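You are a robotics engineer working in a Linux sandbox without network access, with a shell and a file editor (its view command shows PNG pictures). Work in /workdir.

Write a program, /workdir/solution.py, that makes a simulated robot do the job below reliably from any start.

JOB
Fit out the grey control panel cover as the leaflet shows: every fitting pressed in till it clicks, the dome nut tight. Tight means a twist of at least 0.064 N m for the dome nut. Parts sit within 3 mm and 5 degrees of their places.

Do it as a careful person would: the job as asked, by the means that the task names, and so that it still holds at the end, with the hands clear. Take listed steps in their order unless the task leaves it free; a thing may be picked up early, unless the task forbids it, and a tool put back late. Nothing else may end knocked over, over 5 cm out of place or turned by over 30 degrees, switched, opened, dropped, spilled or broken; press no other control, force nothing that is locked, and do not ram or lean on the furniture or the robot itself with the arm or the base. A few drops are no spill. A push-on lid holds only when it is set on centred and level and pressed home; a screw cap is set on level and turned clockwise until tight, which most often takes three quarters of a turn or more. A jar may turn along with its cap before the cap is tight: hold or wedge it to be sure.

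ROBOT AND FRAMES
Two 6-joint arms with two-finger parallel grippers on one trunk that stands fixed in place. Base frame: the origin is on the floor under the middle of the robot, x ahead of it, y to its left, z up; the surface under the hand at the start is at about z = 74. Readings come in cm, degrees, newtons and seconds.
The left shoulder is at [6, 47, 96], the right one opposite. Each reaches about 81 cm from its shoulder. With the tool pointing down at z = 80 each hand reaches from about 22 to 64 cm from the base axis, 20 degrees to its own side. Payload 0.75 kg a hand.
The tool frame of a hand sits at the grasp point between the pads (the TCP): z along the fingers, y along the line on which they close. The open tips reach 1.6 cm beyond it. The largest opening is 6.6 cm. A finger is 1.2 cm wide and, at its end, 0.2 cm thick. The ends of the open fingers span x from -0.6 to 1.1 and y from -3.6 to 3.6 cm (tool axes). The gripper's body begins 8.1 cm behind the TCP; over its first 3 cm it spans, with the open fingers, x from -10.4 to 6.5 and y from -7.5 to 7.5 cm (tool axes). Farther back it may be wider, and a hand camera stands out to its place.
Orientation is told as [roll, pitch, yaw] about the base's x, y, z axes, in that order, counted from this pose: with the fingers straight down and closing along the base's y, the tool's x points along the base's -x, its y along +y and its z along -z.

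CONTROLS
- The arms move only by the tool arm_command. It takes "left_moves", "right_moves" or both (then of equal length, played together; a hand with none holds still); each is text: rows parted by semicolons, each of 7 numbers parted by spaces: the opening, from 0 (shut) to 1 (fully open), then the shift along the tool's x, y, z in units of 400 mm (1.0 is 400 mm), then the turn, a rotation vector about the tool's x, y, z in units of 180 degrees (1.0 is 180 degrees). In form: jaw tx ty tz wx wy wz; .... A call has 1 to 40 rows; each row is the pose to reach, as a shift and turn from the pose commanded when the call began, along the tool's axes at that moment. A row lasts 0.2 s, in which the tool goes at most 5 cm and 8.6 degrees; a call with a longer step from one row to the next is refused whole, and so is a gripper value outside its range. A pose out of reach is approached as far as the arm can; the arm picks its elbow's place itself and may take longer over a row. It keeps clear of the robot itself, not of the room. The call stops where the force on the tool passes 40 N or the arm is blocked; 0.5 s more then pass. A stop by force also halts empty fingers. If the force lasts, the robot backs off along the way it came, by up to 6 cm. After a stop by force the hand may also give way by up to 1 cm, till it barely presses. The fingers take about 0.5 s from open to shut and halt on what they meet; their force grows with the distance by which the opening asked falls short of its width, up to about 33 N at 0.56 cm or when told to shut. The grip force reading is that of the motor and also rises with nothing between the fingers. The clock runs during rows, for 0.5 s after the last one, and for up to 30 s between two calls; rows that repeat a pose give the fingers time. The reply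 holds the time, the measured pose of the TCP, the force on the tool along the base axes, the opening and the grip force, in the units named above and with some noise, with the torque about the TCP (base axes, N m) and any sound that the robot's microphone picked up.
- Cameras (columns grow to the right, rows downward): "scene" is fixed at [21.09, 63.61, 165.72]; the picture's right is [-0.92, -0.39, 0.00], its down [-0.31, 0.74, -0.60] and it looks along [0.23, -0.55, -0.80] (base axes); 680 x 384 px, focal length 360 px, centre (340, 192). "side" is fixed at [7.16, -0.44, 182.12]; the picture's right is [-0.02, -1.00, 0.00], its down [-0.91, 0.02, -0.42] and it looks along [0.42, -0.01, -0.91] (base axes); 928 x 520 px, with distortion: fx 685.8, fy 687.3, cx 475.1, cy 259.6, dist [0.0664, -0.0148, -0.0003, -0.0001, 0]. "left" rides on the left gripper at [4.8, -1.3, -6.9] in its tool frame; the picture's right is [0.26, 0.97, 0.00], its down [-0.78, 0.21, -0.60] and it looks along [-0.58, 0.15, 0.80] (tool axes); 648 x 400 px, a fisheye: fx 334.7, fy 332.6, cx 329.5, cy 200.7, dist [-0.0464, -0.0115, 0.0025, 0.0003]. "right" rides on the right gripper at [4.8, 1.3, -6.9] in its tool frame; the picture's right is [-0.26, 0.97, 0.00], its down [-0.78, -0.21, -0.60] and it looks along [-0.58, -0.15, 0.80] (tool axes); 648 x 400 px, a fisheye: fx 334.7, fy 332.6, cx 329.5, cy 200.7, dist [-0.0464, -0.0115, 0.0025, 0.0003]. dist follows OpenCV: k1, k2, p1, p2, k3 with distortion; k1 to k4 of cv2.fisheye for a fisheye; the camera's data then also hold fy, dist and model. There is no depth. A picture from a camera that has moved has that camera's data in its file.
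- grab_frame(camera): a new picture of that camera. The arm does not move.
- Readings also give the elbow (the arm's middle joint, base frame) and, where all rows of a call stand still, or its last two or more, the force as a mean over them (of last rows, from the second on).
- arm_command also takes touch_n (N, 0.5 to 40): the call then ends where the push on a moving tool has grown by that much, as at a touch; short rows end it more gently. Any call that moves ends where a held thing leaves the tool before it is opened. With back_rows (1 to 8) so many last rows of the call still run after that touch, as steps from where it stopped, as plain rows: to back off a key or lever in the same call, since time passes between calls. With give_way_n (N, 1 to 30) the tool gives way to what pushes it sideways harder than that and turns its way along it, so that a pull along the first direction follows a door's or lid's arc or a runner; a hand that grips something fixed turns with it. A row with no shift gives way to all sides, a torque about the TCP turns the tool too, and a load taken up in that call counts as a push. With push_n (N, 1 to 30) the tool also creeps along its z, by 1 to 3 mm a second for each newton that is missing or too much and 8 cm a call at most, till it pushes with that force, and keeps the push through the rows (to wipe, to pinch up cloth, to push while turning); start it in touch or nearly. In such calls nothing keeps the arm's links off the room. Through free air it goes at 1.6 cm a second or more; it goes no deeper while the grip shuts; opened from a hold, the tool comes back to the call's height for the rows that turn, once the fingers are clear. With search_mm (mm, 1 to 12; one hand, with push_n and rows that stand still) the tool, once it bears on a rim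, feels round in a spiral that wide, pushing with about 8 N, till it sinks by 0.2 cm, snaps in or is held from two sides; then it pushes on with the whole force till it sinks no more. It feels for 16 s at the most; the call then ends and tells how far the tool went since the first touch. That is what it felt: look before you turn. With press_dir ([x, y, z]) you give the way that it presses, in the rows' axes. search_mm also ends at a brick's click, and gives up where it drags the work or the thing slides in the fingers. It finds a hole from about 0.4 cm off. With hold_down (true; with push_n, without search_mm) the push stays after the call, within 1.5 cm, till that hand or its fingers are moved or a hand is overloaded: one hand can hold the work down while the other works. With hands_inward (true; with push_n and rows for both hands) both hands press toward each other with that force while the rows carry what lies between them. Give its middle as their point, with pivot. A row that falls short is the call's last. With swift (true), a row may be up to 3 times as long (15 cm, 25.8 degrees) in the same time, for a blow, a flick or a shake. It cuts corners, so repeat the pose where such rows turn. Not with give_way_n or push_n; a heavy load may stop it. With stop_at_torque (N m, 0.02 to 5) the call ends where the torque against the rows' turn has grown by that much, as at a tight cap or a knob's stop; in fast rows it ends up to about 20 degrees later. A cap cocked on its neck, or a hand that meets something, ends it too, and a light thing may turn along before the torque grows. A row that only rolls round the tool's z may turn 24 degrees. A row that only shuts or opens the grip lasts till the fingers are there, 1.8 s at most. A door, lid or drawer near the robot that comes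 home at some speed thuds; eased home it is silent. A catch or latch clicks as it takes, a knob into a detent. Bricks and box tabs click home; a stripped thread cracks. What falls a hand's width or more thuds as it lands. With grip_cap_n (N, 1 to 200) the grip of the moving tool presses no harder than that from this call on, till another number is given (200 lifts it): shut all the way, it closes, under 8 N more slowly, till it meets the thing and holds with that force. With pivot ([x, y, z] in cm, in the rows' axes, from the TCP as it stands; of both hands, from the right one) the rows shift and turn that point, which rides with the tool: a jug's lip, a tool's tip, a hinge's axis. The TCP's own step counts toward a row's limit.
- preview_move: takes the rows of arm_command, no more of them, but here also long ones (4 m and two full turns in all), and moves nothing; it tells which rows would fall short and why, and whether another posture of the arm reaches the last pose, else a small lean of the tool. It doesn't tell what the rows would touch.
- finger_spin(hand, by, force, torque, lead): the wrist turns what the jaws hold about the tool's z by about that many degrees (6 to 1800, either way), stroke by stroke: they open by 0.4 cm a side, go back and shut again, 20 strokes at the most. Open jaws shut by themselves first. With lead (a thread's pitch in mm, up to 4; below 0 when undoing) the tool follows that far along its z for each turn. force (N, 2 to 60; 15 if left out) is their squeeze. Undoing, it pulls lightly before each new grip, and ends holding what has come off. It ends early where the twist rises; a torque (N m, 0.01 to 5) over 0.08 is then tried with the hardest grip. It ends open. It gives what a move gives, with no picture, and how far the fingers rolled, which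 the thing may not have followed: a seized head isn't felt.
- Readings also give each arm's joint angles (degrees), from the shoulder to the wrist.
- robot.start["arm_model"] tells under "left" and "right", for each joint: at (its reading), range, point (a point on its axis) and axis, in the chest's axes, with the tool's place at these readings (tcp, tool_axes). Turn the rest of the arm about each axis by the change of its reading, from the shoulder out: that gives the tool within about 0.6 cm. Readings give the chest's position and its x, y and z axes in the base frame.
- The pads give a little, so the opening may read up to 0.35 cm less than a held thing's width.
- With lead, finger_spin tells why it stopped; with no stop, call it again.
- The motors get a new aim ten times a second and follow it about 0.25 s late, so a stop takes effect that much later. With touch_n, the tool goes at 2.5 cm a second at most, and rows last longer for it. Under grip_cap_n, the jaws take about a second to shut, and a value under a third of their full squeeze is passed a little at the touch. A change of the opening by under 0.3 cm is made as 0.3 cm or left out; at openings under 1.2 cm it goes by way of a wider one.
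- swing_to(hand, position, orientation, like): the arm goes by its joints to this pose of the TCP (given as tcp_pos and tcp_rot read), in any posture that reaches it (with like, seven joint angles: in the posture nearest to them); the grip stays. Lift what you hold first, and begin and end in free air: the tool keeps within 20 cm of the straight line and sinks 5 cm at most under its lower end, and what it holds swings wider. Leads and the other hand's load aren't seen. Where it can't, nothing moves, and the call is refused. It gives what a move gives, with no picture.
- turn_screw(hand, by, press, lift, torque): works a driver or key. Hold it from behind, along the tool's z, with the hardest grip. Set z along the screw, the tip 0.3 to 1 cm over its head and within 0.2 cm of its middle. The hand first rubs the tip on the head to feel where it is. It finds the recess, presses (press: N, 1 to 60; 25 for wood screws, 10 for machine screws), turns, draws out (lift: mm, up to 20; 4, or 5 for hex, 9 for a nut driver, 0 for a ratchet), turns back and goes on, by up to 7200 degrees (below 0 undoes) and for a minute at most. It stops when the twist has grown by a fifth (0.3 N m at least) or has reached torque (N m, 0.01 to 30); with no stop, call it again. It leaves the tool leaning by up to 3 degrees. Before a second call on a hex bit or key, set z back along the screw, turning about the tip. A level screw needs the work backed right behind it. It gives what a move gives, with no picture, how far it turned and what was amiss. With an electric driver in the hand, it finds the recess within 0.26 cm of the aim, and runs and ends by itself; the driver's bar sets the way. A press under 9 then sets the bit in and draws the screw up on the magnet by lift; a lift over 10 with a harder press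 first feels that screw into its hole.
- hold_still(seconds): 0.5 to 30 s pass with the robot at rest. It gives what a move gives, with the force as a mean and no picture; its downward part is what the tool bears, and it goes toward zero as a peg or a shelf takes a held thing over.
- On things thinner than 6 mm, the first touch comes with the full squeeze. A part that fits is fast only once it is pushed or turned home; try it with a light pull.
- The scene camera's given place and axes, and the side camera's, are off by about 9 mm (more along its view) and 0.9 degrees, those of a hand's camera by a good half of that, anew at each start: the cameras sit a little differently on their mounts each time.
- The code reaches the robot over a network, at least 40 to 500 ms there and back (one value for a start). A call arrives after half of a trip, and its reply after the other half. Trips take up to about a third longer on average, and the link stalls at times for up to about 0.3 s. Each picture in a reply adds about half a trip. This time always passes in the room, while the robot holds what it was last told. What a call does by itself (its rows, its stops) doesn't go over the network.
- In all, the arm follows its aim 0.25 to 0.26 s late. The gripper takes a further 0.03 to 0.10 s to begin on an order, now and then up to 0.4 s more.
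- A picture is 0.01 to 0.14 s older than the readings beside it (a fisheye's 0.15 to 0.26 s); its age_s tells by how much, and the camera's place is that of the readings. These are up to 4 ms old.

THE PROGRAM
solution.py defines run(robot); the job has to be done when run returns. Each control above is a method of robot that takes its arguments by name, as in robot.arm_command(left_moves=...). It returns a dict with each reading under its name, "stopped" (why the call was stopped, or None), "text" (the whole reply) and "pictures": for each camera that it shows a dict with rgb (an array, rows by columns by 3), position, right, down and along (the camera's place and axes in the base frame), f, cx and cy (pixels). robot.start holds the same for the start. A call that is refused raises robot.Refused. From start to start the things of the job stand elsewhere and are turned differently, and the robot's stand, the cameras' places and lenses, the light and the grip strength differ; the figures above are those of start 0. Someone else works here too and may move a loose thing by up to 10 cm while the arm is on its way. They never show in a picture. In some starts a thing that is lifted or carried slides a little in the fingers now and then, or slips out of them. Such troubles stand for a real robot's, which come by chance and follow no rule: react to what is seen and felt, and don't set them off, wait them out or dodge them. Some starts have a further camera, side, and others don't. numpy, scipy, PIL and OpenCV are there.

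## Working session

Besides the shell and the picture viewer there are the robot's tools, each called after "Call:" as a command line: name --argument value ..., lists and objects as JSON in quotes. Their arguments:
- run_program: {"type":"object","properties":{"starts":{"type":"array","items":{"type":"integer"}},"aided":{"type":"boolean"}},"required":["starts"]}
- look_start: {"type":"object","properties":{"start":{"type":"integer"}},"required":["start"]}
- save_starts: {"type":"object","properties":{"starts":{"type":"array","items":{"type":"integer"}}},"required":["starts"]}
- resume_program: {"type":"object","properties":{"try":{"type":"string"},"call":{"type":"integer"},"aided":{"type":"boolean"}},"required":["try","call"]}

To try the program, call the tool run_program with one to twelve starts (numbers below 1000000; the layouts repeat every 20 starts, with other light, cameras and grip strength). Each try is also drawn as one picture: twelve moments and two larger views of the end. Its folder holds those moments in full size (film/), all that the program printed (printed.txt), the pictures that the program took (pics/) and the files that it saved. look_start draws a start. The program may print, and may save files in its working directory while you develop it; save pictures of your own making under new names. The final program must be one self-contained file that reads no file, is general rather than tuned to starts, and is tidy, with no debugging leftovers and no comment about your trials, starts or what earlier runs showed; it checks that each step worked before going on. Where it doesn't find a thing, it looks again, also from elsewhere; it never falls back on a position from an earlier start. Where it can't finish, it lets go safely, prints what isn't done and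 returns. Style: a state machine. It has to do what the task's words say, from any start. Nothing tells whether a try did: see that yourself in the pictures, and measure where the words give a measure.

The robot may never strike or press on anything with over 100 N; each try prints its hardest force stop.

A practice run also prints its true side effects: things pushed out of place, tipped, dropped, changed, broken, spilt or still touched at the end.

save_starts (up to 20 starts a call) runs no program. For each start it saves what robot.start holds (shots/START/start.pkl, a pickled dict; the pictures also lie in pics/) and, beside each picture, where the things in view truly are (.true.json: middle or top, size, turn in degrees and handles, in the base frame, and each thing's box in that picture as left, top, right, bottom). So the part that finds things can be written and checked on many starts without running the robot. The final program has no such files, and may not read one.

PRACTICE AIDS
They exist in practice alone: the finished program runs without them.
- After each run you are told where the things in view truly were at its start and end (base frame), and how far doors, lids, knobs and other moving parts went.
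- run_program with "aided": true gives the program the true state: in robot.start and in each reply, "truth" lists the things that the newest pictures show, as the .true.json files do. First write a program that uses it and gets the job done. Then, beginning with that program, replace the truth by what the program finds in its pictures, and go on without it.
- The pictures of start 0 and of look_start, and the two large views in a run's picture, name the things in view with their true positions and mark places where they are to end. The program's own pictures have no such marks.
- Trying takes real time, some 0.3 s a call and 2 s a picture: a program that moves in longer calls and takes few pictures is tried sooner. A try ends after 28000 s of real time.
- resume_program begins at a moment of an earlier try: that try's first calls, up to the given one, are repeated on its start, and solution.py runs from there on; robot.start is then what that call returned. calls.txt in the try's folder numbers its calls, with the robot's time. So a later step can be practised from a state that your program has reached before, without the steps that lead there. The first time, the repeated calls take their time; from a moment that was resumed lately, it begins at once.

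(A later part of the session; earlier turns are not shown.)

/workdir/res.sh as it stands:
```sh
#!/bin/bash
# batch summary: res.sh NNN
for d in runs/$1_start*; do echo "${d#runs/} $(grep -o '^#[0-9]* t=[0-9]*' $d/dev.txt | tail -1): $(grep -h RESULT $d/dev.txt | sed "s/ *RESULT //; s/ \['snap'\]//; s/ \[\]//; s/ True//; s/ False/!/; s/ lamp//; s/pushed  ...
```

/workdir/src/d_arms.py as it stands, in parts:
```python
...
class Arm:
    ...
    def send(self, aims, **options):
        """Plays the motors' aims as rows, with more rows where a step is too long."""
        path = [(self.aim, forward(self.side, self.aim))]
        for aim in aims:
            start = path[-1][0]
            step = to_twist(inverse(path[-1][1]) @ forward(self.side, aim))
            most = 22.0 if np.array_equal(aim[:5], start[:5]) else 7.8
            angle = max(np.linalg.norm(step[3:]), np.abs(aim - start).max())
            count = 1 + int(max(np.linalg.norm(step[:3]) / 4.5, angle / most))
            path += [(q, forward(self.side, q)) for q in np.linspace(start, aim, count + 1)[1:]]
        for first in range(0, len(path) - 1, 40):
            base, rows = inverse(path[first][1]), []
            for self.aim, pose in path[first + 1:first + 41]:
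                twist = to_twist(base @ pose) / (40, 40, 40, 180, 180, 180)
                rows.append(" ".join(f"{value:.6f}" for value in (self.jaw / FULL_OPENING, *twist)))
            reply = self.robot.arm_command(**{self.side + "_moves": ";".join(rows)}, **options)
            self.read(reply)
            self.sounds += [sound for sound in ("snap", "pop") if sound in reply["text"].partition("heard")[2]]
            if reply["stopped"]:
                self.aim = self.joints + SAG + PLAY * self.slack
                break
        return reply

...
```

Call:
run_program --starts '[3,10]' --aided true

```text
start 3: the program ran to its end; ended at 1043 s after 504 calls; force stops 0; side effects: none; picture: runs/017_start3/film.png
truly, at the start (base frame, cm): stop collar middle [55.8, -36.5, 76.2], turned -83.0 degrees; display bezel middle [59.7, 42.8, 76.2], turned -92.0 degrees; vent grille middle [59.3, 32.3, 76.2], turned -92.0 degrees; vent grille middle [62.3, -23.4, 76.2], turned -83.0 degrees; lamp lens middle [55.2, -22.8, 76.4], turned -83.0 degrees; lamp lens middle [52.3, 31.0, 76.4], turned -92.0 degrees; lamp lens middle [52.5, 36.5, 76.4], turned -92.0 degrees; push key middle [47.0, 32.2, 76.2], turned -92.0 degrees; push key middle [50.1, -24.4, 76.2], turned -83.0 degrees; rubber grommet middle [52.7, 43.5, 76.2], turned -92.0 degrees; rubber grommet middle [55.9, -28.7, 76.2], turned -83.0 degrees; cable gland middle [46.8, 38.7, 76.5], turned -92.0 degrees; push rivet middle [42.0, 31.9, 76.0], turned -92.0 degrees; push rivet middle [42.0, 36.9, 76.0], turned -92.0 degrees; push rivet middle [45.0, -24.5, 76.0], turned -83.0 degrees; push rivet middle [45.6, -29.4, 76.0], turned -83.0 degrees
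truly, at the end (base frame, cm): stop collar middle [48.2, -4.0, 79.2], turned -86.0 degrees; display bezel middle [58.8, 5.0, 79.2], turned -90.0 degrees; vent grille middle [58.8, 14.5, 79.2], turned -89.0 degrees; vent grille middle [58.8, -4.5, 79.2], turned -90.0 degrees; lamp lens middle [52.8, 9.5, 79.4], turned -31.0 degrees; lamp lens middle [52.8, 5.0, 79.4], turned -109.0 degrees; lamp lens middle [52.8, 0.5, 79.4], turned -130.0 degrees; push key middle [47.2, 7.6, 79.2], turned -89.0 degrees; push key middle [47.2, 2.3, 79.2], turned -90.0 degrees; rubber grommet middle [53.4, 18.5, 79.3], turned -118.0 degrees; rubber grommet middle [53.4, -8.5, 79.3], turned -73.0 degrees; cable gland middle [48.2, 14.0, 79.7], turned -1.0 degrees; push rivet middle [61.2, 19.8, 79.1], turned -99.0 degrees; push rivet middle [45.6, 19.8, 79.1], turned -110.0 degrees; push rivet middle [61.2, -9.8, 79.1], turned -59.0 degrees; push rivet middle [45.6, -9.8, 79.1], turned -60.0 degrees
All fittings are in and the dome nut is tight.

start 10: the program ran to its end; ended at 1430 s after 587 calls; force stops 2, the hardest at 41 N; side effects: none; picture: runs/017_start10/film.png
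truly, at the start (base frame, cm): stop collar middle [62.7, -39.1, 76.2], turned -91.0 degrees; display bezel middle [51.1, 50.6, 76.2], turned -65.0 degrees; vent grille middle [55.7, 41.1, 76.2], turned -65.0 degrees; vent grille middle [70.9, -27.0, 76.2], turned -91.0 degrees; lamp lens middle [63.9, -25.5, 76.4], turned -91.0 degrees; lamp lens middle [50.0, 36.7, 76.4], turned -65.0 degrees; lamp lens middle [47.6, 41.7, 76.4], turned -65.0 degrees; push key middle [44.8, 35.4, 76.2], turned -65.0 degrees; push key middle [58.6, -26.4, 76.2], turned -91.0 degrees; rubber grommet middle [44.6, 48.0, 76.2], turned -65.0 degrees; rubber grommet middle [63.8, -31.5, 76.2], turned -91.0 degrees; cable gland middle [41.6, 41.1, 76.5], turned -65.0 degrees; push rivet middle [40.5, 32.8, 76.0], turned -65.0 degrees; push rivet middle [38.1, 37.2, 76.0], turned -65.0 degrees; push rivet middle [53.6, -25.9, 76.0], turned -91.0 degrees; push rivet middle [53.5, -30.9, 76.0], turned -91.0 degrees
truly, at the end (base frame, cm): stop collar middle [48.0, -3.9, 79.2], turned -84.0 degrees; display bezel middle [58.6, 5.1, 79.2], turned -90.0 degrees; vent grille middle [58.6, 14.6, 79.2], turned -90.0 degrees; vent grille middle [58.6, -4.4, 79.2], turned -90.0 degrees; lamp lens middle [52.6, 9.6, 79.4], turned -31.0 degrees; lamp lens middle [52.6, 5.1, 79.4], turned -89.0 degrees; lamp lens middle [52.6, 0.6, 79.4], turned -120.0 degrees; push key middle [47.0, 7.7, 79.2], turned -90.0 degrees; push key middle [47.0, 2.5, 79.3], turned -90.0 degrees; rubber grommet middle [53.2, 18.6, 79.3], turned -95.0 degrees; rubber grommet middle [53.2, -8.4, 79.3], turned -75.0 degrees; cable gland middle [50.0, 10.1, 80.5], turned 20.0 degrees; push rivet middle [61.0, 19.9,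 79.1], turned -69.0 degrees; push rivet middle [45.4, 19.9, 79.1], turned -80.0 degrees; push rivet middle [61.0, -9.7, 79.1], turned -79.0 degrees; push rivet middle [45.4, -9.7, 79.1], turned -70.0 degrees
All fittings are in and the dome nut is tight.
```

```bash
cd /workdir; ./res.sh 017; awk '/PLAN nut/{f=1} /PLAN stop|PLAN window/{if(f&&c++>5)exit} f{print}' runs/017_start3/dev.txt | grep -v '^#' | grep -v '==' | cut -c1-170 | head -70
```

```text
017_start10 #587 t=1429: rivet 3;rivet 1;rivet! 3;P;rivet 1;grille 1;grommet! 1;P;grille 1;grommet! 2;P;green 1;yellow 1;red 2;key 1;key 2;collar! 1;inspect 0.83 [ 0.02 0.01 -0.03 0.02 0.01 0. ];gland 1;bezel! 1;P;nut! 1226.3999181933193 ['pop'];P!;inspect 0.96 [-0.01 -0.01 0.02 -0.19 0.32 -0.17];seek nut hand [47.71 12.3 81.22];GIVE UP nut None 6.6;stop button 3;window! 1;P!;inspect 0.95 [-0.03 0.08 0.73 -9.09 -0.13 1.67];P!;inspect 0.94 [-0.01 0.09 0.73 -9.99 0.06 0.95];window! 1;P;
017_start3 #504 t=1042: rivet 2;rivet 2;rivet! 1;P;rivet 1;grille 1;grommet! 2;P;grille 1;grommet! 1;P;green 1;yellow 1;red 1;key 1;key 1;collar! 1;inspect 0.78 [ 0. 0. -0.02 -0. 0.11 -0. ];gland 1;bezel! 1;P;nut! 1130.5320847244086 ['pop'];P!;inspect 0.88 [-0. 0.01 0.01 0.04 0.23 0.29];nut 29.903874482975084;stop button 1;window! 1;P;
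    PLAN nut left 0.1 Grasp(heading=180, lean=0, tip=array([-0.28,  0.  ,  0.3 ]), width=2.38, cost=0.0) 
    left 0.83 surprise 1.2
    part 0.72 off [ 0.01 -0.08 -0.    0.1   0.04 -0.21]
    miss [-0.02  0.06  0.2  -0.62 -0.05  0.45]
    down [-0.2  -0.06 -0.14]
    opening 2.62 for 2.38
    slip [-0.33  0.01 -0.12  0.03 -0.6   0.17]
    held 0.87 [ 0.1   0.    0.01  0.02  0.13 -0.01]
    cover 0.75 surprise 0.7
    vs survey [ 0.05  0.03 -0.01 -0.02 -0.06  0.02] change [-0.13 -0.14 -0.01]
    above [ 0.03  0.01  1.26  0.18 -0.14  0.02]
    landed [ 0.05 -0.03  0.5   0.18 -0.15  0.03] [ 2.8 -2.6  7.4]
    turned 240 [-0.13 -0.06  0.39] [-1.   2.1  4.5] [0.17, 0.2, 0.06] 2.62 []
    regrip [-0.1   0.04  0.49] 2.46
    turned 540 [-0.14 -0.06  0.36] [ 5.2 -3.3  2.9] [0.12, 0.3, 0.06] 2.44 []
    regrip [-0.07  0.05  0.51] 2.53
      >> heard: pop
    turned 839 [-0.05 -0.05  0.37] [ 5.4 -3.5  3.7] [0.17, 0.29, 0.05] 2.53 ['pop']
    regrip [ 0.08 -0.07  0.6 ] 2.53
      >> stopped in row 8 (left hand): the torque grew by the amount asked; the commanded pose is now the measured one
    turned 1118 [0.27 0.17 0.4 ] [ 1.4 -1.3  0.6] [0.06, 0.1, -0.06] 2.26 ['pop']
    twist 0.03 lag 0.90 moved 0.30
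    twist 0.02 lag 0.88 moved 1.23
    twist 0.01 lag 0.75 moved 1.33
    twist 0.06 lag 1.07 moved 0.87
    twist 0.1 lag 1.36 moved 0.91
    twist 0.13 lag 1.50 moved 1.06
    regrip [0.09 0.01 0.39] 2.47
      >> stopped in row 4 (left hand): the torque grew by the amount asked; the commanded pose is now the measured one
    turned 1131 [ 0.09 -0.01  0.33] [ 9.8 -7.9  1.6] [0.13, 0.29, 0.02] 2.44 ['pop']
    twist -0.03 lag 0.28 moved 0.92
    twist 0.04 lag 0.59 moved 0.89
    twist -0.01 lag 0.53 moved 1.27
    twist 0.14 lag 1.21 moved 0.52
    twist 0.3 lag 2.11 moved 0.30
    RESULT nut False 1130.5320847244086 ['pop']
    PUSH left 0.1 Grasp(heading=80, lean=-5, tip=array([-0.04, -0.25,  1.84]), width=0.0, cost=0.0)
    above [ 0.02 -0.02  0.62]
    on [ 0.02 -0.02  0.12] [ 2.9 -3.7  7. ]
    force 12 [48.6  13.45 82.06] [10.2 -6.8 17.7]
    force 18 [48.56 13.48 82.01] [ 0.  -0.6 21.9]
    force 24 [48.56 13.53 82.01] [ 7.2 -5.2 30.3]
    force 30 [48.56 13.52 82.01] [ 5.6 -4.7 34.9]
    RESULT pushed nut False
    cover 0.88 surprise 1.0
    RESULT inspect 0.88 [-0.    0.01  0.01  0.04  0.23  0.29]
    PLAN nut left 0.1 Grasp(heading=120, lean=0, tip=array([-0.14,  0.24,  0.3 ]), width=2.38, cost=0.0) 
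    cover 0.87 surprise 0.6
    part 0.84 off [-0.01 -0.   -0.   -0.02 -0.16 -0.32]
    miss [-0.05  0.02 -0.25  0.05  0.3   0.26]
    down [-0.05  0.05  0.1 ]
    opening 2.5 for 2.38
    slip [-0.15  0.05 -0.12 -0.22 -0.1  -0.09]
    held 0.91 [-0.01  0.01 -0.03 -0.03 -0.44 -0.01]
    cover 0.52 surprise 5.1
    vs survey [-0.08  0.17  0.3  -1.04  1.29 -0.93] change [ 0.05 -0.27 -0.27]
    above [0.02 0.05 1.3  0.06 0.11 0.11]
    landed [-0.   -0.02  0.87 -0.11 -0.13  0.32] [ 0.4 -1.  12.6]
      >> stopped in row 4 (left hand): the torque grew by the amount asked; the commanded pose is now the measured one
    turned 30 [ 0.02 -0.26  0.35] [ 1.7 -1.1  0.9] [0.13, 0.16, 0.0] 2.48 []
    twist 0.02 lag 0.43 moved 0.92
    twist 0.11 lag 1.14 moved 0.49
    twist 0.24 lag 2.05 moved 0.29
    RESULT nut True 29.903874482975084 []
    PLAN stop button right 1.2 Grasp(heading=0, lean=-15, tip=(0, 0, 0.6794095225512604), width=3.2, cost=0.0) 
    right 0.87 surprise 0.9
    part 0.69 off [ 0.02  0.03 -0.01  0.14  0.22  0.05]
    miss [-0.07 -0.02  0.05  0.1  -0.34 -0.05]
    down [-0.06  0.04 -0.09]
    opening 3.05 for 3.2
```

```bash
cd /workdir; awk '/PLAN gland/{f=1} f{print}' runs/017_start10/dev.txt | grep -v '==' | sed 's/arm_command//; s/  */ /g' | cut -c1-170 | head -90
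```

```text
 PLAN gland left 0.6 Grasp(heading=180, lean=0, tip=(0, 0, 0.2), width=2.6, cost=0.39) 
#302 t=696.0 w=585 r rows 19 p[40.44, -35.07, 91.61] F[1.42, 0.88, 3.91] w6.57 g0
#303 t=700.2 w=588 l rows 16 p[41.98, 41.28, 80.98] F[1.44, -0.29, 3.89] w4.19 g0
#304 t=701.2 w=588 l rows 1 p[41.96, 41.28, 80.96] F[1.18, -0.47, 4.1] w4.19 g0
#305 t=701.2 w=590 grab_frame {'camera': 'left'}
 left 0.79 surprise 0.8
 part 0.74 off [ 0.06 -0.03 -0.02 0.03 0.05 -0.02]
 miss [-0.05 -0.04 0.07 -0.03 -0.33 0.23]
#306 t=703.9 w=592 l rows 4 p[42.02, 41.22, 77.98] F[1.4, -0.6, 4.4] w4.19 g0
 down [ 0.02 -0.06 -0.01]
#307 t=705.5 w=593 {'grip_cap_n': 200} l rows 2 p[42.03, 41.22, 77.94] F[1.83, -0.65, 4.85] w2.48 g33
 opening 2.48 for 2.6
 slip [ 0.01 0.06 -0.05 -0.02 0.08 -0.35]
#308 t=711.0 w=599 l rows 23 p[48.58, 14.47, 83.78] F[1.27, -1.21, 3.63] w2.48 g33
#309 t=712.1 w=600 l rows 1 p[48.56, 14.48, 83.75] F[1.56, -1.12, 4.04] w2.48 g33
#310 t=712.1 w=602 grab_frame {'camera': 'left'}
 held 0.96 [ 0.03 0.01 0.03 -0.04 -0.2 0.17]
 cover 0.93 surprise 1.0
 vs survey [-0.01 -0.05 -0.02 -0.09 -0.23 -0.02] change [ 0.01 0.07 -0.01]
#311 t=714.5 w=604 l rows 3 p[48.49, 14.44, 82.88] F[-2.0, 1.2, 2.8] w2.48 g33
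#312 t=718.3 w=608 l rows 14 p[48.51, 14.37, 81.54] F[2.6, -3.0, 4.6] w2.48 g33
 peck [0. 0.] landed [-0.03 0.06 0.58 0.14 0.08 0.18] depth 0.62 Fz 5
#313 t=720.2 w=612 l rows 5 p[48.54, 14.36, 81.06] F[0.8, -0.7, 6.2] w2.48 g33
 home [ 0. 0.05 0.1 0.13 -0.02 0.2 ] [ 0.8 -0.7 6.2]
#314 t=722.0 w=615 l rows 4 p[48.57, 14.37, 80.91] F[4.8, -3.4, 20.3] w2.48 g33
 >> heard: snap
 force 12 [48.39 13.34 79.44] [ 4.8 -3.4 20.3]
#315 t=723.6 w=617 l rows 3 p[48.57, 14.36, 80.9] F[-2.7, 1.2, 6.8] w2.48 g33
#316 t=724.9 w=619 l rows 2 p[48.56, 14.35, 80.9] F[-3.6, 1.0, -3.2] w2.48 g34
#317 t=726.5 w=621 l rows 2 p[48.6, 14.3, 80.87] F[7.04, -5.3, -1.56] w3.56 g0
#318 t=728.1 w=622 l rows 4 p[48.6, 14.37, 83.77] F[1.3, -1.6, -6.3] w3.56 g0
 RESULT gland True 1 ['snap']
 PLAN bezel left 10.1 Grasp(heading=0, lean=25, tip=(0.3333333333333333, 3.835, 0.4113091308703497), width=1.29, cost=0.0) 
#319 t=737.4 w=628 l rows 40 p[50.19, 51.93, 86.79] F[12.5, 0.7, -3.9] w2.67 g0
#320 t=740.5 w=631 l rows 11 p[49.2, 53.46, 79.63] F[2.0, 0.18, 4.24] w2.67 g0
#321 t=741.7 w=632 l rows 1 p[49.18, 53.46, 79.61] F[1.45, 0.37, 4.38] w2.67 g0
#322 t=741.7 w=633 grab_frame {'camera': 'left'}
 left 0.79 surprise 0.7
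 part 0.73 off [-0.01 -0.01 0.01 0.14 -0.07 0.19]
 miss [-0.01 -0.21 -0.18 -0.91 -0.14 -0.24]
#323 t=744.0 w=635 l rows 3 p[49.21, 53.5, 77.74] F[-3.3, 0.2, 4.7] w2.67 g0
#324 t=745.3 w=635 l rows 2 p[49.29, 53.61, 77.78] F[-6.0, -0.3, -1.9] w2.67 g0
 down [ 0.04 -0.09 -0.06]
#325 t=746.9 w=637 {'grip_cap_n': 200} l rows 2 p[49.29, 53.72, 77.8] F[-2.49, -0.13, -0.6] w1.05 g33
 opening 1.05 for 1.29
 slip [-0.03 0. -0.05 -0. 0.06 0.27]
#326 t=754.0 w=642 l rows 31 p[56.88, 9.24, 83.2] F[1.16, -1.1, 3.4] w1.05 g33
#327 t=755.1 w=644 l rows 1 p[56.87, 9.25, 83.16] F[1.18, -1.16, 3.49] w1.05 g33
#328 t=755.1 w=645 grab_frame {'camera': 'left'}
 held 0.85 [ 0.04 0.04 -0. -0.06 0.81 0.04]
 cover 0.84 surprise 0.7
 vs survey [-0.03 0. -0.02 -0.17 0.17 -0.02] change [ 0.09 -0.04 0.03]
#329 t=758.3 w=648 l rows 7 p[58.29, 9.23, 82.75] F[-17.6, 15.3, 1.0] w1.05 g33
#330 t=762.1 w=651 l rows 14 p[58.2, 9.32, 80.99] F[1.8, -1.1, 5.2] w1.05 g33
 peck [0. 0.] landed [ 0.03 0.19 0.18 -0.19 0.52 0.38] depth 0.82 Fz 5
#331 t=763.7 w=654 l rows 3 p[58.28, 9.21, 80.9] F[15.8, -14.0, 0.9] w1.05 g33
 home [ 0.12 0.09 0.1 -0.16 -0.49 0.11] [ 15.8 -14. 0.9]
#332 t=765.0 w=655 l rows 2 p[58.31, 9.19, 80.91] F[12.3, -12.0, 1.0] w1.05 g33
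#333 t=766.5 w=657 l rows 2 p[58.37, 9.17, 80.92] F[12.03, -11.02, -0.33] w2.26 g0
#334 t=768.2 w=658 l rows 3 p[58.35, 9.22, 82.56] F[4.2, -3.8, -6.8] w2.26 g0
 RESULT bezel False 1 []
 PUSH left 7.6 Grasp(heading=130, lean=-35, tip=array([ 0.32, -0.38, 1.29]), width=5.5437920730620265, cost=0.0)
#335 t=776.0 w=662 l rows 34 p[58.27, 5.08, 82.68] F[2.22, -2.2, 3.6] w5.55 g0
#336 t=777.5 w=662 l rows 2 p[58.41, 5.02, 82.18] F[-14.1, 10.2, 3.1] w5.55 g0
 above [ 0.11 -0.06 0.8 ]
#337 t=779.7 w=664 l rows 6 p[58.42, 5.06, 81.6] F[-0.9, 0.8, 4.8] w5.55 g0
 on [ 0.13 -0.01 0.22] [-0.9 0.8 4.8]
#338 t=781.5 w=666 l rows 4 p[58.31, 5.2, 81.55] F[4.1, -2.7, 17.0] w5.55 g0
 force 12 [59.02 3.97 80.73] [ 4.1 -2.7 17. ]
#339 t=783.3 w=669 l rows 4 p[58.29, 5.21, 81.55] F[11.4, -10.1, 22.6] w5.55 g0
 force 18 [59. 3.98 80.72] [ 11.4 -10.1 22.6]
#340 t=785.0 w=671 l rows 4 p[58.18, 5.31, 81.49] F[16.2, -13.1, 27.0] w5.55 g0
 >> heard: snap
 force 24 [58.88 4.08 80.65] [ 16.2 -13.1 27. ]
#341 t=786.5 w=673 l rows 3 p[58.35, 5.11, 81.48] F[-4.9, 3.4, 4.5] w5.55 g0
#342 t=788.2 w=675 l rows 4 p[58.46, 5.12, 83.42] F[9.2, -7.0, -5.9] w5.55 g0
 RESULT pushed bezel True
 PLAN nut left 0.2 Grasp(heading=180, lean=0, tip=array([-0.28, 0. , 0.3 ]), width=2.38, cost=0.0) 
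#343 t=794.9 w=679 l rows 29 p[36.77, 45.56, 81.01] F[1.38, 0.06, 4.01] w3.75 g0
#344 t=796.0 w=680 l rows 1 p[36.75, 45.55, 81.0] F[1.47, 0.34, 4.39] w3.75 g0
#345 t=796.0 w=682 grab_frame {'camera': 'left'}
 left 0.79 surprise 1.7
 part 0.67 off [ 0.05 -0.1 -0.01 -0.01 0.06 -0.33]
 miss [-0.29 -0.09 0.08 -0.53 -0.2 0.68]
#346 t=798.2 w=683 l rows 2 p[37.26, 45.46, 80.44] F[-7.9, -0.3, 3.7] w3.75 g0
#347 t=800.0 w=684 l rows 4 p[36.96, 45.47, 78.01] F[1.5, -0.3, 4.7] w3.75 g0
 down [-0.08 -0.11 -0.1 ]
#348 t=801.7 w=685 {'grip_cap_n': 20} l rows 2 p[36.89, 45.56, 77.96] F[-2.26, 0.25, 3.99] w2.60 g18
 opening 2.6 for 2.38
 slip [-0.15 -0.05 -0.15 -0. -0.1 -0.11]
```

```bash
cd /workdir; awk '/== start_nut/{f=1} /RESULT nut/{exit} f{print}' runs/017_start3/dev.txt | grep -v '==' | sed 's/arm_command//; s/  */ /g' | cut -c1-170 | head -40; echo; awk '/== start_nut/{f=1} /RESULT nut/{exit} f{print}' runs/017_start10/dev.txt | grep -v '==' | sed 's/arm_command//; s/  */ /g' | cut -c1-170 | head -60
```

```text
#353 t=716.9 w=632 l rows 2 p[48.15, 14.08, 83.24] F[8.7, -7.2, 1.1] w2.62 g18
 above [ 0.03 0.01 1.26 0.18 -0.14 0.02]
#354 t=719.3 w=635 l rows 8 p[48.17, 14.04, 82.48] F[2.8, -2.6, 7.4] w2.62 g17
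 landed [ 0.05 -0.03 0.5 0.18 -0.15 0.03] [ 2.8 -2.6 7.4]
#355 t=724.8 w=643 {'stop_at_torque': 0.13} l rows 24 p[48.33, 14.22, 82.37] F[-1.0, 2.1, 4.5] w2.62 g18
 turned 240 [-0.13 -0.06 0.39] [-1. 2.1 4.5] [0.17, 0.2, 0.06] 2.62 []
#356 t=725.9 w=645 l rows 2 p[48.34, 14.21, 82.37] F[-2.3, 2.5, -2.6] w2.62 g18
#357 t=727.1 w=646 l rows 2 p[48.35, 14.2, 82.39] F[-2.1, 1.78, -2.32] w3.82 g0
#358 t=731.0 w=648 l rows 15 p[48.39, 14.15, 82.45] F[6.6, -5.5, -0.2] w3.82 g0
#359 t=732.5 w=651 l rows 2 p[48.25, 14.12, 82.47] F[-2.84, 1.79, -0.37] w2.46 g18
 regrip [-0.1 0.04 0.49] 2.46
#360 t=733.6 w=652 l rows 2 p[48.27, 14.12, 82.46] F[2.7, -2.1, 4.2] w2.46 g18
#361 t=740.4 w=662 {'stop_at_torque': 0.13} l rows 30 p[48.32, 14.22, 82.34] F[5.2, -3.3, 2.9] w2.44 g17
 turned 540 [-0.14 -0.06 0.36] [ 5.2 -3.3 2.9] [0.12, 0.3, 0.06] 2.44 []
#362 t=741.6 w=664 l rows 2 p[48.31, 14.22, 82.38] F[0.3, 0.0, -0.8] w2.42 g17
#363 t=743.0 w=665 l rows 2 p[48.33, 14.21, 82.39] F[-0.93, 0.63, -1.43] w3.83 g0
#364 t=746.7 w=667 l rows 15 p[48.37, 14.19, 82.47] F[4.9, -4.8, -1.0] w3.83 g0
#365 t=748.9 w=670 l rows 2 p[48.28, 14.13, 82.49] F[-0.61, 0.33, -0.28] w2.53 g16
 regrip [-0.07 0.05 0.51] 2.53
#366 t=750.1 w=671 l rows 2 p[48.29, 14.13, 82.48] F[4.3, -3.7, 5.4] w2.53 g17
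#367 t=756.8 w=682 {'stop_at_torque': 0.13} l rows 30 p[48.41, 14.23, 82.35] F[5.4, -3.5, 3.7] w2.53 g17
 >> heard: pop
 turned 839 [-0.05 -0.05 0.37] [ 5.4 -3.5 3.7] [0.17, 0.29, 0.05] 2.53 ['pop']
#368 t=758.0 w=684 l rows 2 p[48.43, 14.22, 82.48] F[3.4, -3.4, 0.9] w2.53 g16
#369 t=759.4 w=685 l rows 2 p[48.46, 14.2, 82.5] F[0.72, -0.62, -0.48] w3.83 g0
#370 t=763.1 w=687 l rows 15 p[48.54, 14.18, 82.56] F[-2.8, 2.6, -1.2] w3.83 g0
#371 t=765.1 w=690 l rows 2 p[48.43, 14.01, 82.58] F[-1.05, 0.29, -0.12] w2.53 g17
 regrip [ 0.08 -0.07 0.6 ] 2.53
#372 t=766.3 w=691 l rows 2 p[48.4, 14.03, 82.55] F[5.4, -4.5, 3.2] w2.53 g16
#373 t=777.9 w=715 {'stop_at_torque': 0.13} l rows 40 p[48.41, 14.44, 82.44] F[-11.2, 8.2, 3.4] w2.47 g15
#374 t=780.6 w=722 {'stop_at_torque': 0.13} l rows 10 p[48.7, 14.52, 82.38] F[1.4, -1.3, 0.6] w2.26 g15 STOP stopped in row 8 (left hand): the torque grew by the amount a
 >> stopped in row 8 (left hand): the torque grew by the amount asked; the commanded pose is now the measured one
 turned 1118 [0.27 0.17 0.4 ] [ 1.4 -1.3 0.6] [0.06, 0.1, -0.06] 2.26 ['pop']
#375 t=782.2 w=725 l rows 4 p[48.7, 14.52, 82.38] F[2.03, -0.98, 0.75] w2.26 g14
 twist 0.03 lag 0.90 moved 0.30
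#376 t=783.9 w=729 l rows 4 p[48.71, 14.52, 82.38] F[2.36, -1.72, 0.87] w2.26 g15
 twist 0.02 lag 0.88 moved 1.23
#377 t=785.5 w=732 l rows 4 p[48.71, 14.51, 82.38] F[1.91, -1.75, 0.82] w2.26 g14
 twist 0.01 lag 0.75 moved 1.33
#378 t=787.6 w=736 l rows 4 p[48.73, 14.5, 82.37] F[4.58, -3.68, 1.05] w2.26 g17

#353 t=813.0 w=695 l rows 2 p[48.27, 14.39, 83.01] F[-3.1, 1.8, 3.9] w2.60 g18
 above [-0.03 0.03 1.12 0.26 0.12 -0.05]
#354 t=815.4 w=698 l rows 7 p[48.33, 14.37, 82.41] F[1.8, -2.8, 8.6] w2.60 g18
 landed [ 0.04 0. 0.52 -0.01 0.07 -0.12] [ 1.8 -2.8 8.6]
#355 t=821.1 w=712 {'stop_at_torque': 0.13} l rows 24 p[48.34, 14.4, 82.32] F[-0.1, -0.4, 8.0] w2.60 g18
 turned 240 [-0.13 -0.06 0.43] [-0.1 -0.4 8. ] [0.32, 0.26, 0.01] 2.6 []
#356 t=822.5 w=715 l rows 2 p[48.34, 14.39, 82.31] F[0.7, -0.3, -3.0] w2.60 g18
#357 t=824.1 w=716 l rows 2 p[48.29, 14.43, 82.35] F[-5.21, 3.81, -2.25] w3.81 g0
#358 t=828.0 w=720 l rows 15 p[48.44, 14.34, 82.38] F[5.6, -4.4, 0.1] w3.81 g0
#359 t=830.1 w=724 l rows 2 p[48.35, 14.29, 82.4] F[2.7, -2.31, -0.39] w2.45 g19
 regrip [-0.05 -0.08 0.52] 2.45
#360 t=831.4 w=727 l rows 2 p[48.36, 14.3, 82.4] F[2.7, -2.5, 4.0] w2.45 g19
#361 t=840.8 w=752 {'stop_at_torque': 0.13} l rows 30 p[48.36, 14.47, 82.29] F[3.4, -2.4, 4.6] w2.42 g18
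 turned 539 [-0.11 0. 0.41] [ 3.4 -2.4 4.6] [0.1, 0.1, 0.0] 2.42 []
#362 t=842.0 w=755 l rows 2 p[48.35, 14.47, 82.29] F[-7.0, 5.1, -0.6] w2.42 g18
#363 t=843.6 w=757 l rows 2 p[48.32, 14.5, 82.34] F[-6.78, 5.19, -2.47] w3.84 g0
#364 t=847.6 w=760 l rows 15 p[48.4, 14.43, 82.31] F[-0.2, -0.2, -1.1] w3.84 g0
#365 t=849.5 w=762 l rows 2 p[48.35, 14.36, 82.3] F[-1.66, 0.93, -0.46] w2.54 g19
 regrip [-0.06 -0.01 0.42] 2.54
#366 t=850.9 w=764 l rows 2 p[48.36, 14.37, 82.3] F[-0.5, -0.2, 4.1] w2.54 g20
#367 t=858.6 w=775 {'stop_at_torque': 0.13} l rows 30 p[48.36, 14.53, 82.2] F[-2.7, 2.0, 2.4] w2.51 g19
 >> heard: pop
 turned 839 [-0.11 0.06 0.32] [-2.7 2. 2.4] [0.1, -0.06, 0.0] 2.51 ['pop']
#368 t=860.0 w=778 l rows 2 p[48.36, 14.53, 82.22] F[-5.7, 3.9, 0.2] w2.51 g19
#369 t=861.5 w=779 l rows 2 p[48.44, 14.47, 82.27] F[1.82, -1.49, -1.45] w3.81 g0
#370 t=865.5 w=781 l rows 15 p[48.46, 14.42, 82.29] F[8.2, -5.4, -0.2] w3.81 g0
#371 t=867.2 w=783 l rows 2 p[48.41, 14.36, 82.29] F[4.94, -4.17, -0.22] w2.60 g18
 regrip [ 0.01 -0.02 0.41] 2.6
#372 t=868.6 w=785 l rows 2 p[48.4, 14.38, 82.28] F[6.5, -5.8, 4.6] w2.60 g18
#373 t=877.6 w=797 {'stop_at_torque': 0.13} l rows 40 p[48.33, 14.67, 82.19] F[-4.2, 3.4, 1.7] w2.60 g18
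#374 t=880.9 w=802 {'stop_at_torque': 0.13} l rows 10 p[48.99, 14.76, 82.31] F[2.4, -0.1, 0.2] w2.01 g18
 turned 1136 [0.56 0.26 0.44] [ 2.4 -0.1 0.2] [-0.04, -0.01, 0.34] 2.01 ['pop']
#375 t=882.2 w=803 l rows 2 p[49.02, 14.73, 82.33] F[-6.9, 4.2, -3.7] w2.01 g17
#376 t=883.7 w=805 l rows 2 p[48.99, 14.76, 82.36] F[-5.07, 3.67, -2.12] w3.81 g0
#377 t=887.6 w=808 l rows 15 p[48.94, 14.72, 82.66] F[-2.2, 1.7, 1.0] w3.81 g0
#378 t=889.6 w=812 l rows 2 p[48.59, 14.25, 82.66] F[-7.81, 4.19, 0.43] w2.45 g19
 regrip [ 0.2 -0.15 0.79] 2.45
#379 t=890.9 w=814 l rows 2 p[48.58, 14.16, 82.57] F[1.8, -3.1, 6.6] w2.42 g19
#380 t=896.2 w=823 {'stop_at_torque': 0.13} l rows 40 p[48.2, 14.17, 82.5] F[10.6, -9.0, 3.9] w2.45 g20 STOP stopped in row 16 (left hand): the torque grew by the amount 
 >> stopped in row 16 (left hand): the torque grew by the amount asked; the commanded pose is now the measured one
 turned 1226 [-0.05 -0.27 0.63] [10.6 -9. 3.9] [0.17, 0.22, 0.01] 2.45 ['pop']
#381 t=897.9 w=825 l rows 4 p[48.2, 14.17, 82.51] F[1.32, -0.95, 2.64] w2.42 g19
 twist 0.08 lag 0.61 moved 0.59
#382 t=899.7 w=829 l rows 4 p[48.19, 14.18, 82.51] F[0.27, -0.41, 2.42] w2.42 g20
 twist 0.17 lag 1.22 moved 0.59
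#383 t=901.4 w=832 l rows 4 p[48.18, 14.18, 82.51] F[0.61, -1.27, 1.74] w2.45 g19
 twist 0.23 lag 1.68 moved 0.74
#384 t=902.9 w=834 l rows 2 p[48.17, 14.18, 82.51] F[0.8, -0.3, 1.9] w2.45 g20
#385 t=904.2 w=835 l rows 2 p[48.19, 14.17, 82.51] F[1.23, -0.71, 0.97] w3.84 g0
#386 t=906.0 w=836 l rows 4 p[48.16, 14.24, 84.91] F[1.2, -1.4, -7.4] w3.84 g0
```

```bash
cd /workdir; grep -l "finger_spin" runs/*/dev.txt; grep -h -A3 "finger_spin" runs/*/dev.txt | cut -c1-250 | head -40; grep -l "heard: pop" runs/*/dev.txt; grep -h "RESULT nut" runs/*/dev.txt
```

```text
runs/009_start9/dev.txt
#33 t=94.0 w=173 finger_spin {'hand': 'left', 'by': 1080, 'torque': 0.1, 'lead': 1.5} l rows 1 p[47.83, 13.7, 81.9] F[1.3, 0.5, 0.3] w2.56 g13 STOP the arm has no room for the strokes
      >> fingers rolled: 164.0
      >> strokes: 6
      >> stopped: the arm has no room for the strokes
--
#34 t=142.2 w=244 finger_spin {'hand': 'left', 'by': 1080, 'torque': 0.1, 'lead': 1.5} l rows 1 p[47.9, 13.72, 82.26] F[1.3, -0.9, -0.4] w2.45 g13 STOP the arm has no room for the strokes
      >> fingers rolled: 125.0
      >> strokes: 4
      >> stopped: the arm has no room for the strokes
--
#35 t=170.7 w=289 finger_spin {'hand': 'left', 'by': 1080, 'torque': 0.1, 'lead': 1.5} l rows 1 p[47.98, 13.73, 82.11] F[1.3, -1.0, 0.2] w2.43 g16 STOP it has come off its thread and is still held
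      >> heard: pop
      >> fingers rolled: 160.0
      >> strokes: 3
runs/009_start9/dev.txt
runs/012_start9/dev.txt
runs/015_start9/dev.txt
runs/017_start10/dev.txt
runs/017_start3/dev.txt
    RESULT nut False 1226.3999181933193 ['pop']
    RESULT nut False 1130.5320847244086 ['pop']
    RESULT nut True 29.903874482975084 []
```

```bash
cd /workdir; grep -c "stop_at_torque" runs/*/dev.txt | grep -v ':0'; for r in 012_start9 015_start9; do echo $r; grep -B14 -A6 "heard: pop" runs/$r/dev.txt | sed 's/arm_command//; s/  */ /g' | cut -c1-190 | head -40; done
```

```text
runs/012_start9/dev.txt:12
runs/015_start9/dev.txt:19
runs/016_start0/dev.txt:1
runs/016_start1/dev.txt:1
runs/016_start10/dev.txt:1
runs/016_start17/dev.txt:1
runs/016_start2/dev.txt:1
runs/016_start7/dev.txt:1
runs/017_start10/dev.txt:17
runs/017_start3/dev.txt:7
012_start9
 >> stops so far: 1
 turn q5 111.6 lag 0.45 off [-0.01 -0.12 0.45 -0.27 0.02] F [-0.52 0.4 13.23] T 0.06
#48 t=96.5 w=91 {'stop_at_torque': 0.15} l rows 6 p[48.06, 13.54, 82.42] F[-4.5, 2.66, 11.79] w2.39 g33
 >> stops so far: 1
 turn q5 141.6 lag 0.45 off [-0.02 -0.1 0.44 -0.18 -0.16] F [-4.5 2.66 11.79] T 0.06
#49 t=98.5 w=95 l rows 2 p[48.06, 13.55, 82.44] F[1.63, -1.36, 0.92] w3.80 g0
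 >> stops so far: 1
#50 t=107.1 w=103 l rows 40 p[47.98, 13.74, 81.44] F[0.2, -1.2, 1.0] w3.80 g0
 >> stops so far: 1
#51 t=107.1 w=105 grab_frame {'camera': 'left'}
#52 t=108.3 w=107 l rows 2 p[47.97, 13.68, 81.44] F[3.65, -2.96, 2.13] w3.23 g33
 >> stops so far: 1
 regrip q5 -156.1 lag -1.84 off [-0.13 0.06 -0.53 0.2 0.02] F [ 3.65 -2.96 2.13] T -0.31
#53 t=110.1 w=110 {'stop_at_torque': 0.15} l rows 6 p[47.88, 13.4, 81.46] F[0.7, -1.43, 0.76] w2.53 g33
 >> heard: pop
 >> stops so far: 1
 turn q5 -128.6 lag 0.62 off [-0.21 -0.23 -0.51 -0.14 -0.2 ] F [ 0.7 -1.43 0.76] T 0.12
#54 t=111.1 w=112 {'stop_at_torque': 0.15} l rows 6 p[47.91, 13.4, 81.46] F[3.0, -2.8, 1.0] w2.53 g32 STOP stopped in row 3 (left hand): the torque grew by the amount asked; the commanded po
 >> stops so far: 1
 >> stopped in row 3 (left hand): the torque grew by the amount asked; the commanded pose is now the measured one
 turn q5 -126.6 lag -0.15 off [-0.18 -0.23 -0.51 -0.17 -0.32] F [ 3. -2.8 1. ] T 0.04
015_start9
 slip [-0.05 -0.04 0.06 -0.01 -0.18 -0.02]
 == carry
#27 t=53.5 w=24 l rows 40 p[48.19, 13.59, 86.88] F[-10.2, 9.8, -0.5] w2.43 g34
#28 t=54.8 w=27 l rows 4 p[48.1, 13.6, 82.92] F[1.3, -0.6, 4.1] w2.43 g32
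 == aim
#29 t=54.8 w=29 grab_frame {'camera': 'left'}
 held 0.51 slid [ 0. -0.01 0.02 0.04 -0.01 0.01]
 cover 0.95
 vs survey [-0.06 0.02 -0. -0.44 0.09 -0. ] off [0.03 0.03 0.88 1.07 0.1 0.24]
 == screw
#30 t=56.0 w=32 l rows 2 p[48.06, 13.6, 83.53] F[12.3, -10.8, -3.9] w2.43 g33
#31 t=57.2 w=34 l rows 3 p[47.96, 13.73, 83.19] F[0.9, 0.3, 4.2] w2.43 g33
 above q5 -157.9 lag -0.13 off [-0.12 0.13 1.15] Fz 4.2 T 0.0 w 2.43
#32 t=59.5 w=39 l rows 8 p[47.94, 13.72, 82.55] F[-8.2, 7.1, 7.4] w2.41 g33
 >> heard: pop
 landed q5 -157.8 lag 0.02 off [-0.14 0.12 0.51] Fz 7.4 T 0.0 w 2.41
#33 t=59.5 w=41 grab_frame {'camera': 'left'}
#34 t=63.7 w=49 {'stop_at_torque': 0.12} l rows 14 p[48.06, 13.67, 82.52] F[-1.46, 0.86, 7.9] w2.41 g33
 turn q5 -98.1 lag 0.29 off [0.05 0.07 0.48] Fz 7.9 T 0.05 w 2.41
#35 t=67.1 w=55 {'stop_at_torque': 0.12} l rows 14 p[48.08, 13.65, 82.51] F[-8.4, 6.66, 6.94] w2.41 g33
 turn q5 -37.9 lag 0.09 off [ 0.09 -0. 0.47] Fz 6.94 T -0.01 w 2.41
```

```bash
cd /workdir; grep -A90 "== screw" runs/015_start9/dev.txt | grep -v "stops so far" | sed 's/arm_command//; s/  */ /g' | cut -c1-150 | grep -v '^#.*stop_at' | head -70; ls runs/015_start9; ls runs/017_start3/ov | tail -30 | tr '\n' ' '
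```

```text
 == screw
#30 t=56.0 w=32 l rows 2 p[48.06, 13.6, 83.53] F[12.3, -10.8, -3.9] w2.43 g33
#31 t=57.2 w=34 l rows 3 p[47.96, 13.73, 83.19] F[0.9, 0.3, 4.2] w2.43 g33
 above q5 -157.9 lag -0.13 off [-0.12 0.13 1.15] Fz 4.2 T 0.0 w 2.43
#32 t=59.5 w=39 l rows 8 p[47.94, 13.72, 82.55] F[-8.2, 7.1, 7.4] w2.41 g33
 >> heard: pop
 landed q5 -157.8 lag 0.02 off [-0.14 0.12 0.51] Fz 7.4 T 0.0 w 2.41
#33 t=59.5 w=41 grab_frame {'camera': 'left'}
 turn q5 -98.1 lag 0.29 off [0.05 0.07 0.48] Fz 7.9 T 0.05 w 2.41
 turn q5 -37.9 lag 0.09 off [ 0.09 -0. 0.47] Fz 6.94 T -0.01 w 2.41
 turn q5 22.1 lag 0.04 off [ 0.07 -0.08 0.44] Fz 6.19 T 0.03 w 2.41
 turn q5 82.2 lag -0.03 off [-0.04 -0.09 0.42] Fz 6.8 T 0.06 w 2.41
 turn q5 141.9 lag 0.31 off [-0.09 -0.02 0.39] Fz 6.88 T 0.03 w 2.41
#39 t=78.1 w=76 l rows 2 p[48.04, 13.61, 82.44] F[8.3, -5.7, 1.1] w2.41 g33
#40 t=79.2 w=77 l rows 2 p[48.03, 13.63, 82.5] F[-3.32, 2.78, -1.17] w3.82 g0
 >> heard: snap
 open q5 141.9 lag -0.01 off [-0.07 -0.02 0.46] Fz -1.17 T 0.02 w 3.82
#41 t=87.8 w=83 l rows 40 p[48.19, 13.57, 82.69] F[-2.9, 1.9, -0.9] w3.82 g0
 back q5 -157.8 lag -0.37 off [ 0.13 -0.03 0.65] Fz -0.9 T -0.05 w 3.82
#42 t=87.8 w=85 grab_frame {'camera': 'left'}
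#43 t=89.1 w=86 l rows 2 p[48.18, 13.56, 82.69] F[-0.18, 0.18, -0.18] w2.51 g33
 regrip q5 -158.1 lag -0.05 off [ 0.12 -0.04 0.65] Fz -0.18 T 0.02 w 2.51
#44 t=90.0 w=87 l rows 2 p[48.18, 13.55, 82.67] F[3.8, -3.8, 7.4] w2.51 g33
 turn q5 -98.2 lag 0.04 off [ 0.04 -0.08 0.59] Fz 5.94 T 0.01 w 2.51
 turn q5 -38.3 lag 0.18 off [ 0.02 -0.06 0.55] Fz 10.1 T 0.04 w 2.49
 turn q5 21.6 lag 0.25 off [0.02 0.02 0.52] Fz 7.88 T 0.0 w 2.49
 turn q5 81.5 lag 0.36 off [0.02 0.05 0.51] Fz 3.92 T -0.01 w 2.45
 turn q5 141.6 lag 0.24 off [0.03 0.04 0.47] Fz 4.91 T 0.06 w 2.45
#50 t=109.8 w=113 l rows 2 p[48.17, 13.69, 82.51] F[8.3, -6.6, 3.9] w2.45 g33
#51 t=111.0 w=114 l rows 2 p[48.18, 13.68, 82.55] F[-3.72, 2.91, -0.69] w3.86 g0
 open q5 141.7 lag -0.09 off [0.09 0.03 0.51] Fz -0.69 T 0.03 w 3.86
#52 t=119.5 w=120 l rows 40 p[48.25, 13.68, 82.65] F[-3.3, 2.1, -1.1] w3.86 g0
 back q5 -158.0 lag -0.36 off [0.19 0.08 0.61] Fz -1.1 T -0.11 w 3.86
#53 t=119.5 w=122 grab_frame {'camera': 'left'}
#54 t=120.8 w=123 l rows 2 p[48.08, 13.48, 82.64] F[-0.61, -0.03, -0.61] w2.58 g33
 regrip q5 -158.1 lag -0.27 off [ 0.02 -0.12 0.6 ] Fz -0.61 T 0.03 w 2.58
#55 t=121.8 w=124 l rows 2 p[48.09, 13.48, 82.63] F[5.3, -5.2, 6.4] w2.58 g34
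 turn q5 -98.6 lag 0.24 off [ 0. -0.13 0.56] Fz 7.73 T 0.08 w 2.58
 turn q5 -38.2 lag -0.13 off [-0.05 -0.08 0.53] Fz 6.95 T -0.01 w 2.58
 turn q5 21.6 lag 0.06 off [-0. -0.01 0.5 ] Fz 5.46 T 0.02 w 2.58
 turn q5 81.5 lag 0.16 off [0.04 0.01 0.47] Fz 4.65 T 0.0 w 2.58
 turn q5 141.5 lag 0.13 off [-0.01 0.01 0.44] Fz 3.38 T 0.01 w 2.58
#61 t=142.7 w=154 l rows 2 p[48.11, 13.65, 82.48] F[8.0, -6.3, 0.6] w2.58 g33
#62 t=143.9 w=155 l rows 2 p[48.17, 13.62, 82.51] F[7.74, -5.94, -0.36] w3.78 g0
 open q5 141.5 lag 0.05 off [ 0.09 -0.03 0.47] Fz -0.36 T 0.03 w 3.78
#63 t=152.5 w=161 l rows 40 p[48.21, 13.59, 82.56] F[-2.1, 1.5, -0.6] w3.78 g0
 back q5 -157.9 lag -0.56 off [ 0.16 -0.01 0.52] Fz -0.6 T -0.03 w 3.78
#64 t=152.5 w=163 grab_frame {'camera': 'left'}
#65 t=153.7 w=164 l rows 2 p[48.15, 13.51, 82.55] F[-0.32, -0.29, -0.1] w2.41 g33
 regrip q5 -158.3 lag -0.22 off [ 0.1 -0.09 0.51] Fz -0.1 T 0.04 w 2.41
#66 t=154.7 w=166 l rows 2 p[48.14, 13.52, 82.54] F[6.4, -5.6, 6.3] w2.41 g33
 turn q5 -98.4 lag -0.15 off [-0.03 -0.07 0.47] Fz 8.95 T 0.0 w 2.41
 turn q5 -38.5 lag 0.00 off [-0.07 0.06 0.43] Fz 4.36 T 0.01 w 2.41
 turn q5 20.8 lag 0.70 off [0.02 0.15 0.41] Fz 7.1 T 0.15 w 2.41
 >> stopped in row 4 (left hand): the torque grew by the amount asked; the commanded pose is now the measured one
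 turn q5 28.2 lag 0.00 off [0.01 0.16 0.41] Fz 1.3 T -0.1 w 2.41
#71 t=170.8 w=188 l rows 3 p[48.02, 13.85, 82.45] F[1.39, -1.14, 1.62] w2.41 g33
 tight q5 28.2 lag 1.04 off [-0.01 0.17 0.41] Fz 1.62 T 0.03 w 2.41
#72 t=172.0 w=189 l rows 3 p[48.02, 13.85, 82.45] F[2.26, -2.03, 1.04] w2.39 g33
 tight q5 28.5 lag 1.74 off [-0.01 0.17 0.41] Fz 1.04 T 0.1 w 2.39
#73 t=173.1 w=190 l rows 3 p[48.02, 13.85, 82.45] F[2.51, -2.67, 1.08] w2.39 g33
 tight q5 29.0 lag 2.23 off [-0.01 0.16 0.41] Fz 1.08 T 0.13 w 2.39
#74 t=174.3 w=192 l rows 3 p[48.02, 13.85, 82.45] F[2.94, -2.44, 1.19] w2.39 g33
 tight q5 30.1 lag 2.12 off [-0.01 0.16 0.41] Fz 1.19 T 0.14 w 2.39
#75 t=175.4 w=194 l rows 3 p[48.02, 13.85, 82.45] F[2.86, -2.88, 1.32] w2.39 g33
 tight q5 30.4 lag 2.81 off [-0.01 0.16 0.41] Fz 1.32 T 0.23 w 2.39
#76 t=176.6 w=195 l rows 3 p[48.03, 13.86, 82.45] F[2.93, -3.41, 1.2] w2.39 g33
 tight q5 30.7 lag 3.46 off [0. 0.17 0.41] Fz 1.2 T 0.37 w 2.39
#77 t=177.8 w=197 l rows 3 p[48.03, 13.87, 82.45] F[2.73, -3.14, 1.63] w2.41 g33
 tight q5 31.4 lag 3.81 off [-0. 0.17 0.41] Fz 1.63 T 0.46 w 2.41
calls.txt
dev.txt
film
film.png
hist.pkl
nut_end.pkl
nut_landed.pkl
nut_open0.pkl
nut_open1.pkl
nut_open2.pkl
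ov
pics
printed.txt
solution.py
st
310_cover.jpg 310_held.jpg 321_left.jpg 321_part.jpg 328_cover.jpg 328_held.jpg 344_left.jpg 344_part.jpg 351_cover.jpg 351_held.jpg 407_cover.jpg 407_seated.jpg 410_cover.jpg 410_part.jpg 415_cover.jpg 415_held.jpg 429_part.jpg 429_right.jpg 436_cover.jpg 436_held.jpg 447_right.jpg 454_right.jpg 457_part.jpg 457_right.jpg 462_held.jpg 472_part.jpg 478_cover.jpg 478_held.jpg 495_right.jpg 502_right.jpg 
```

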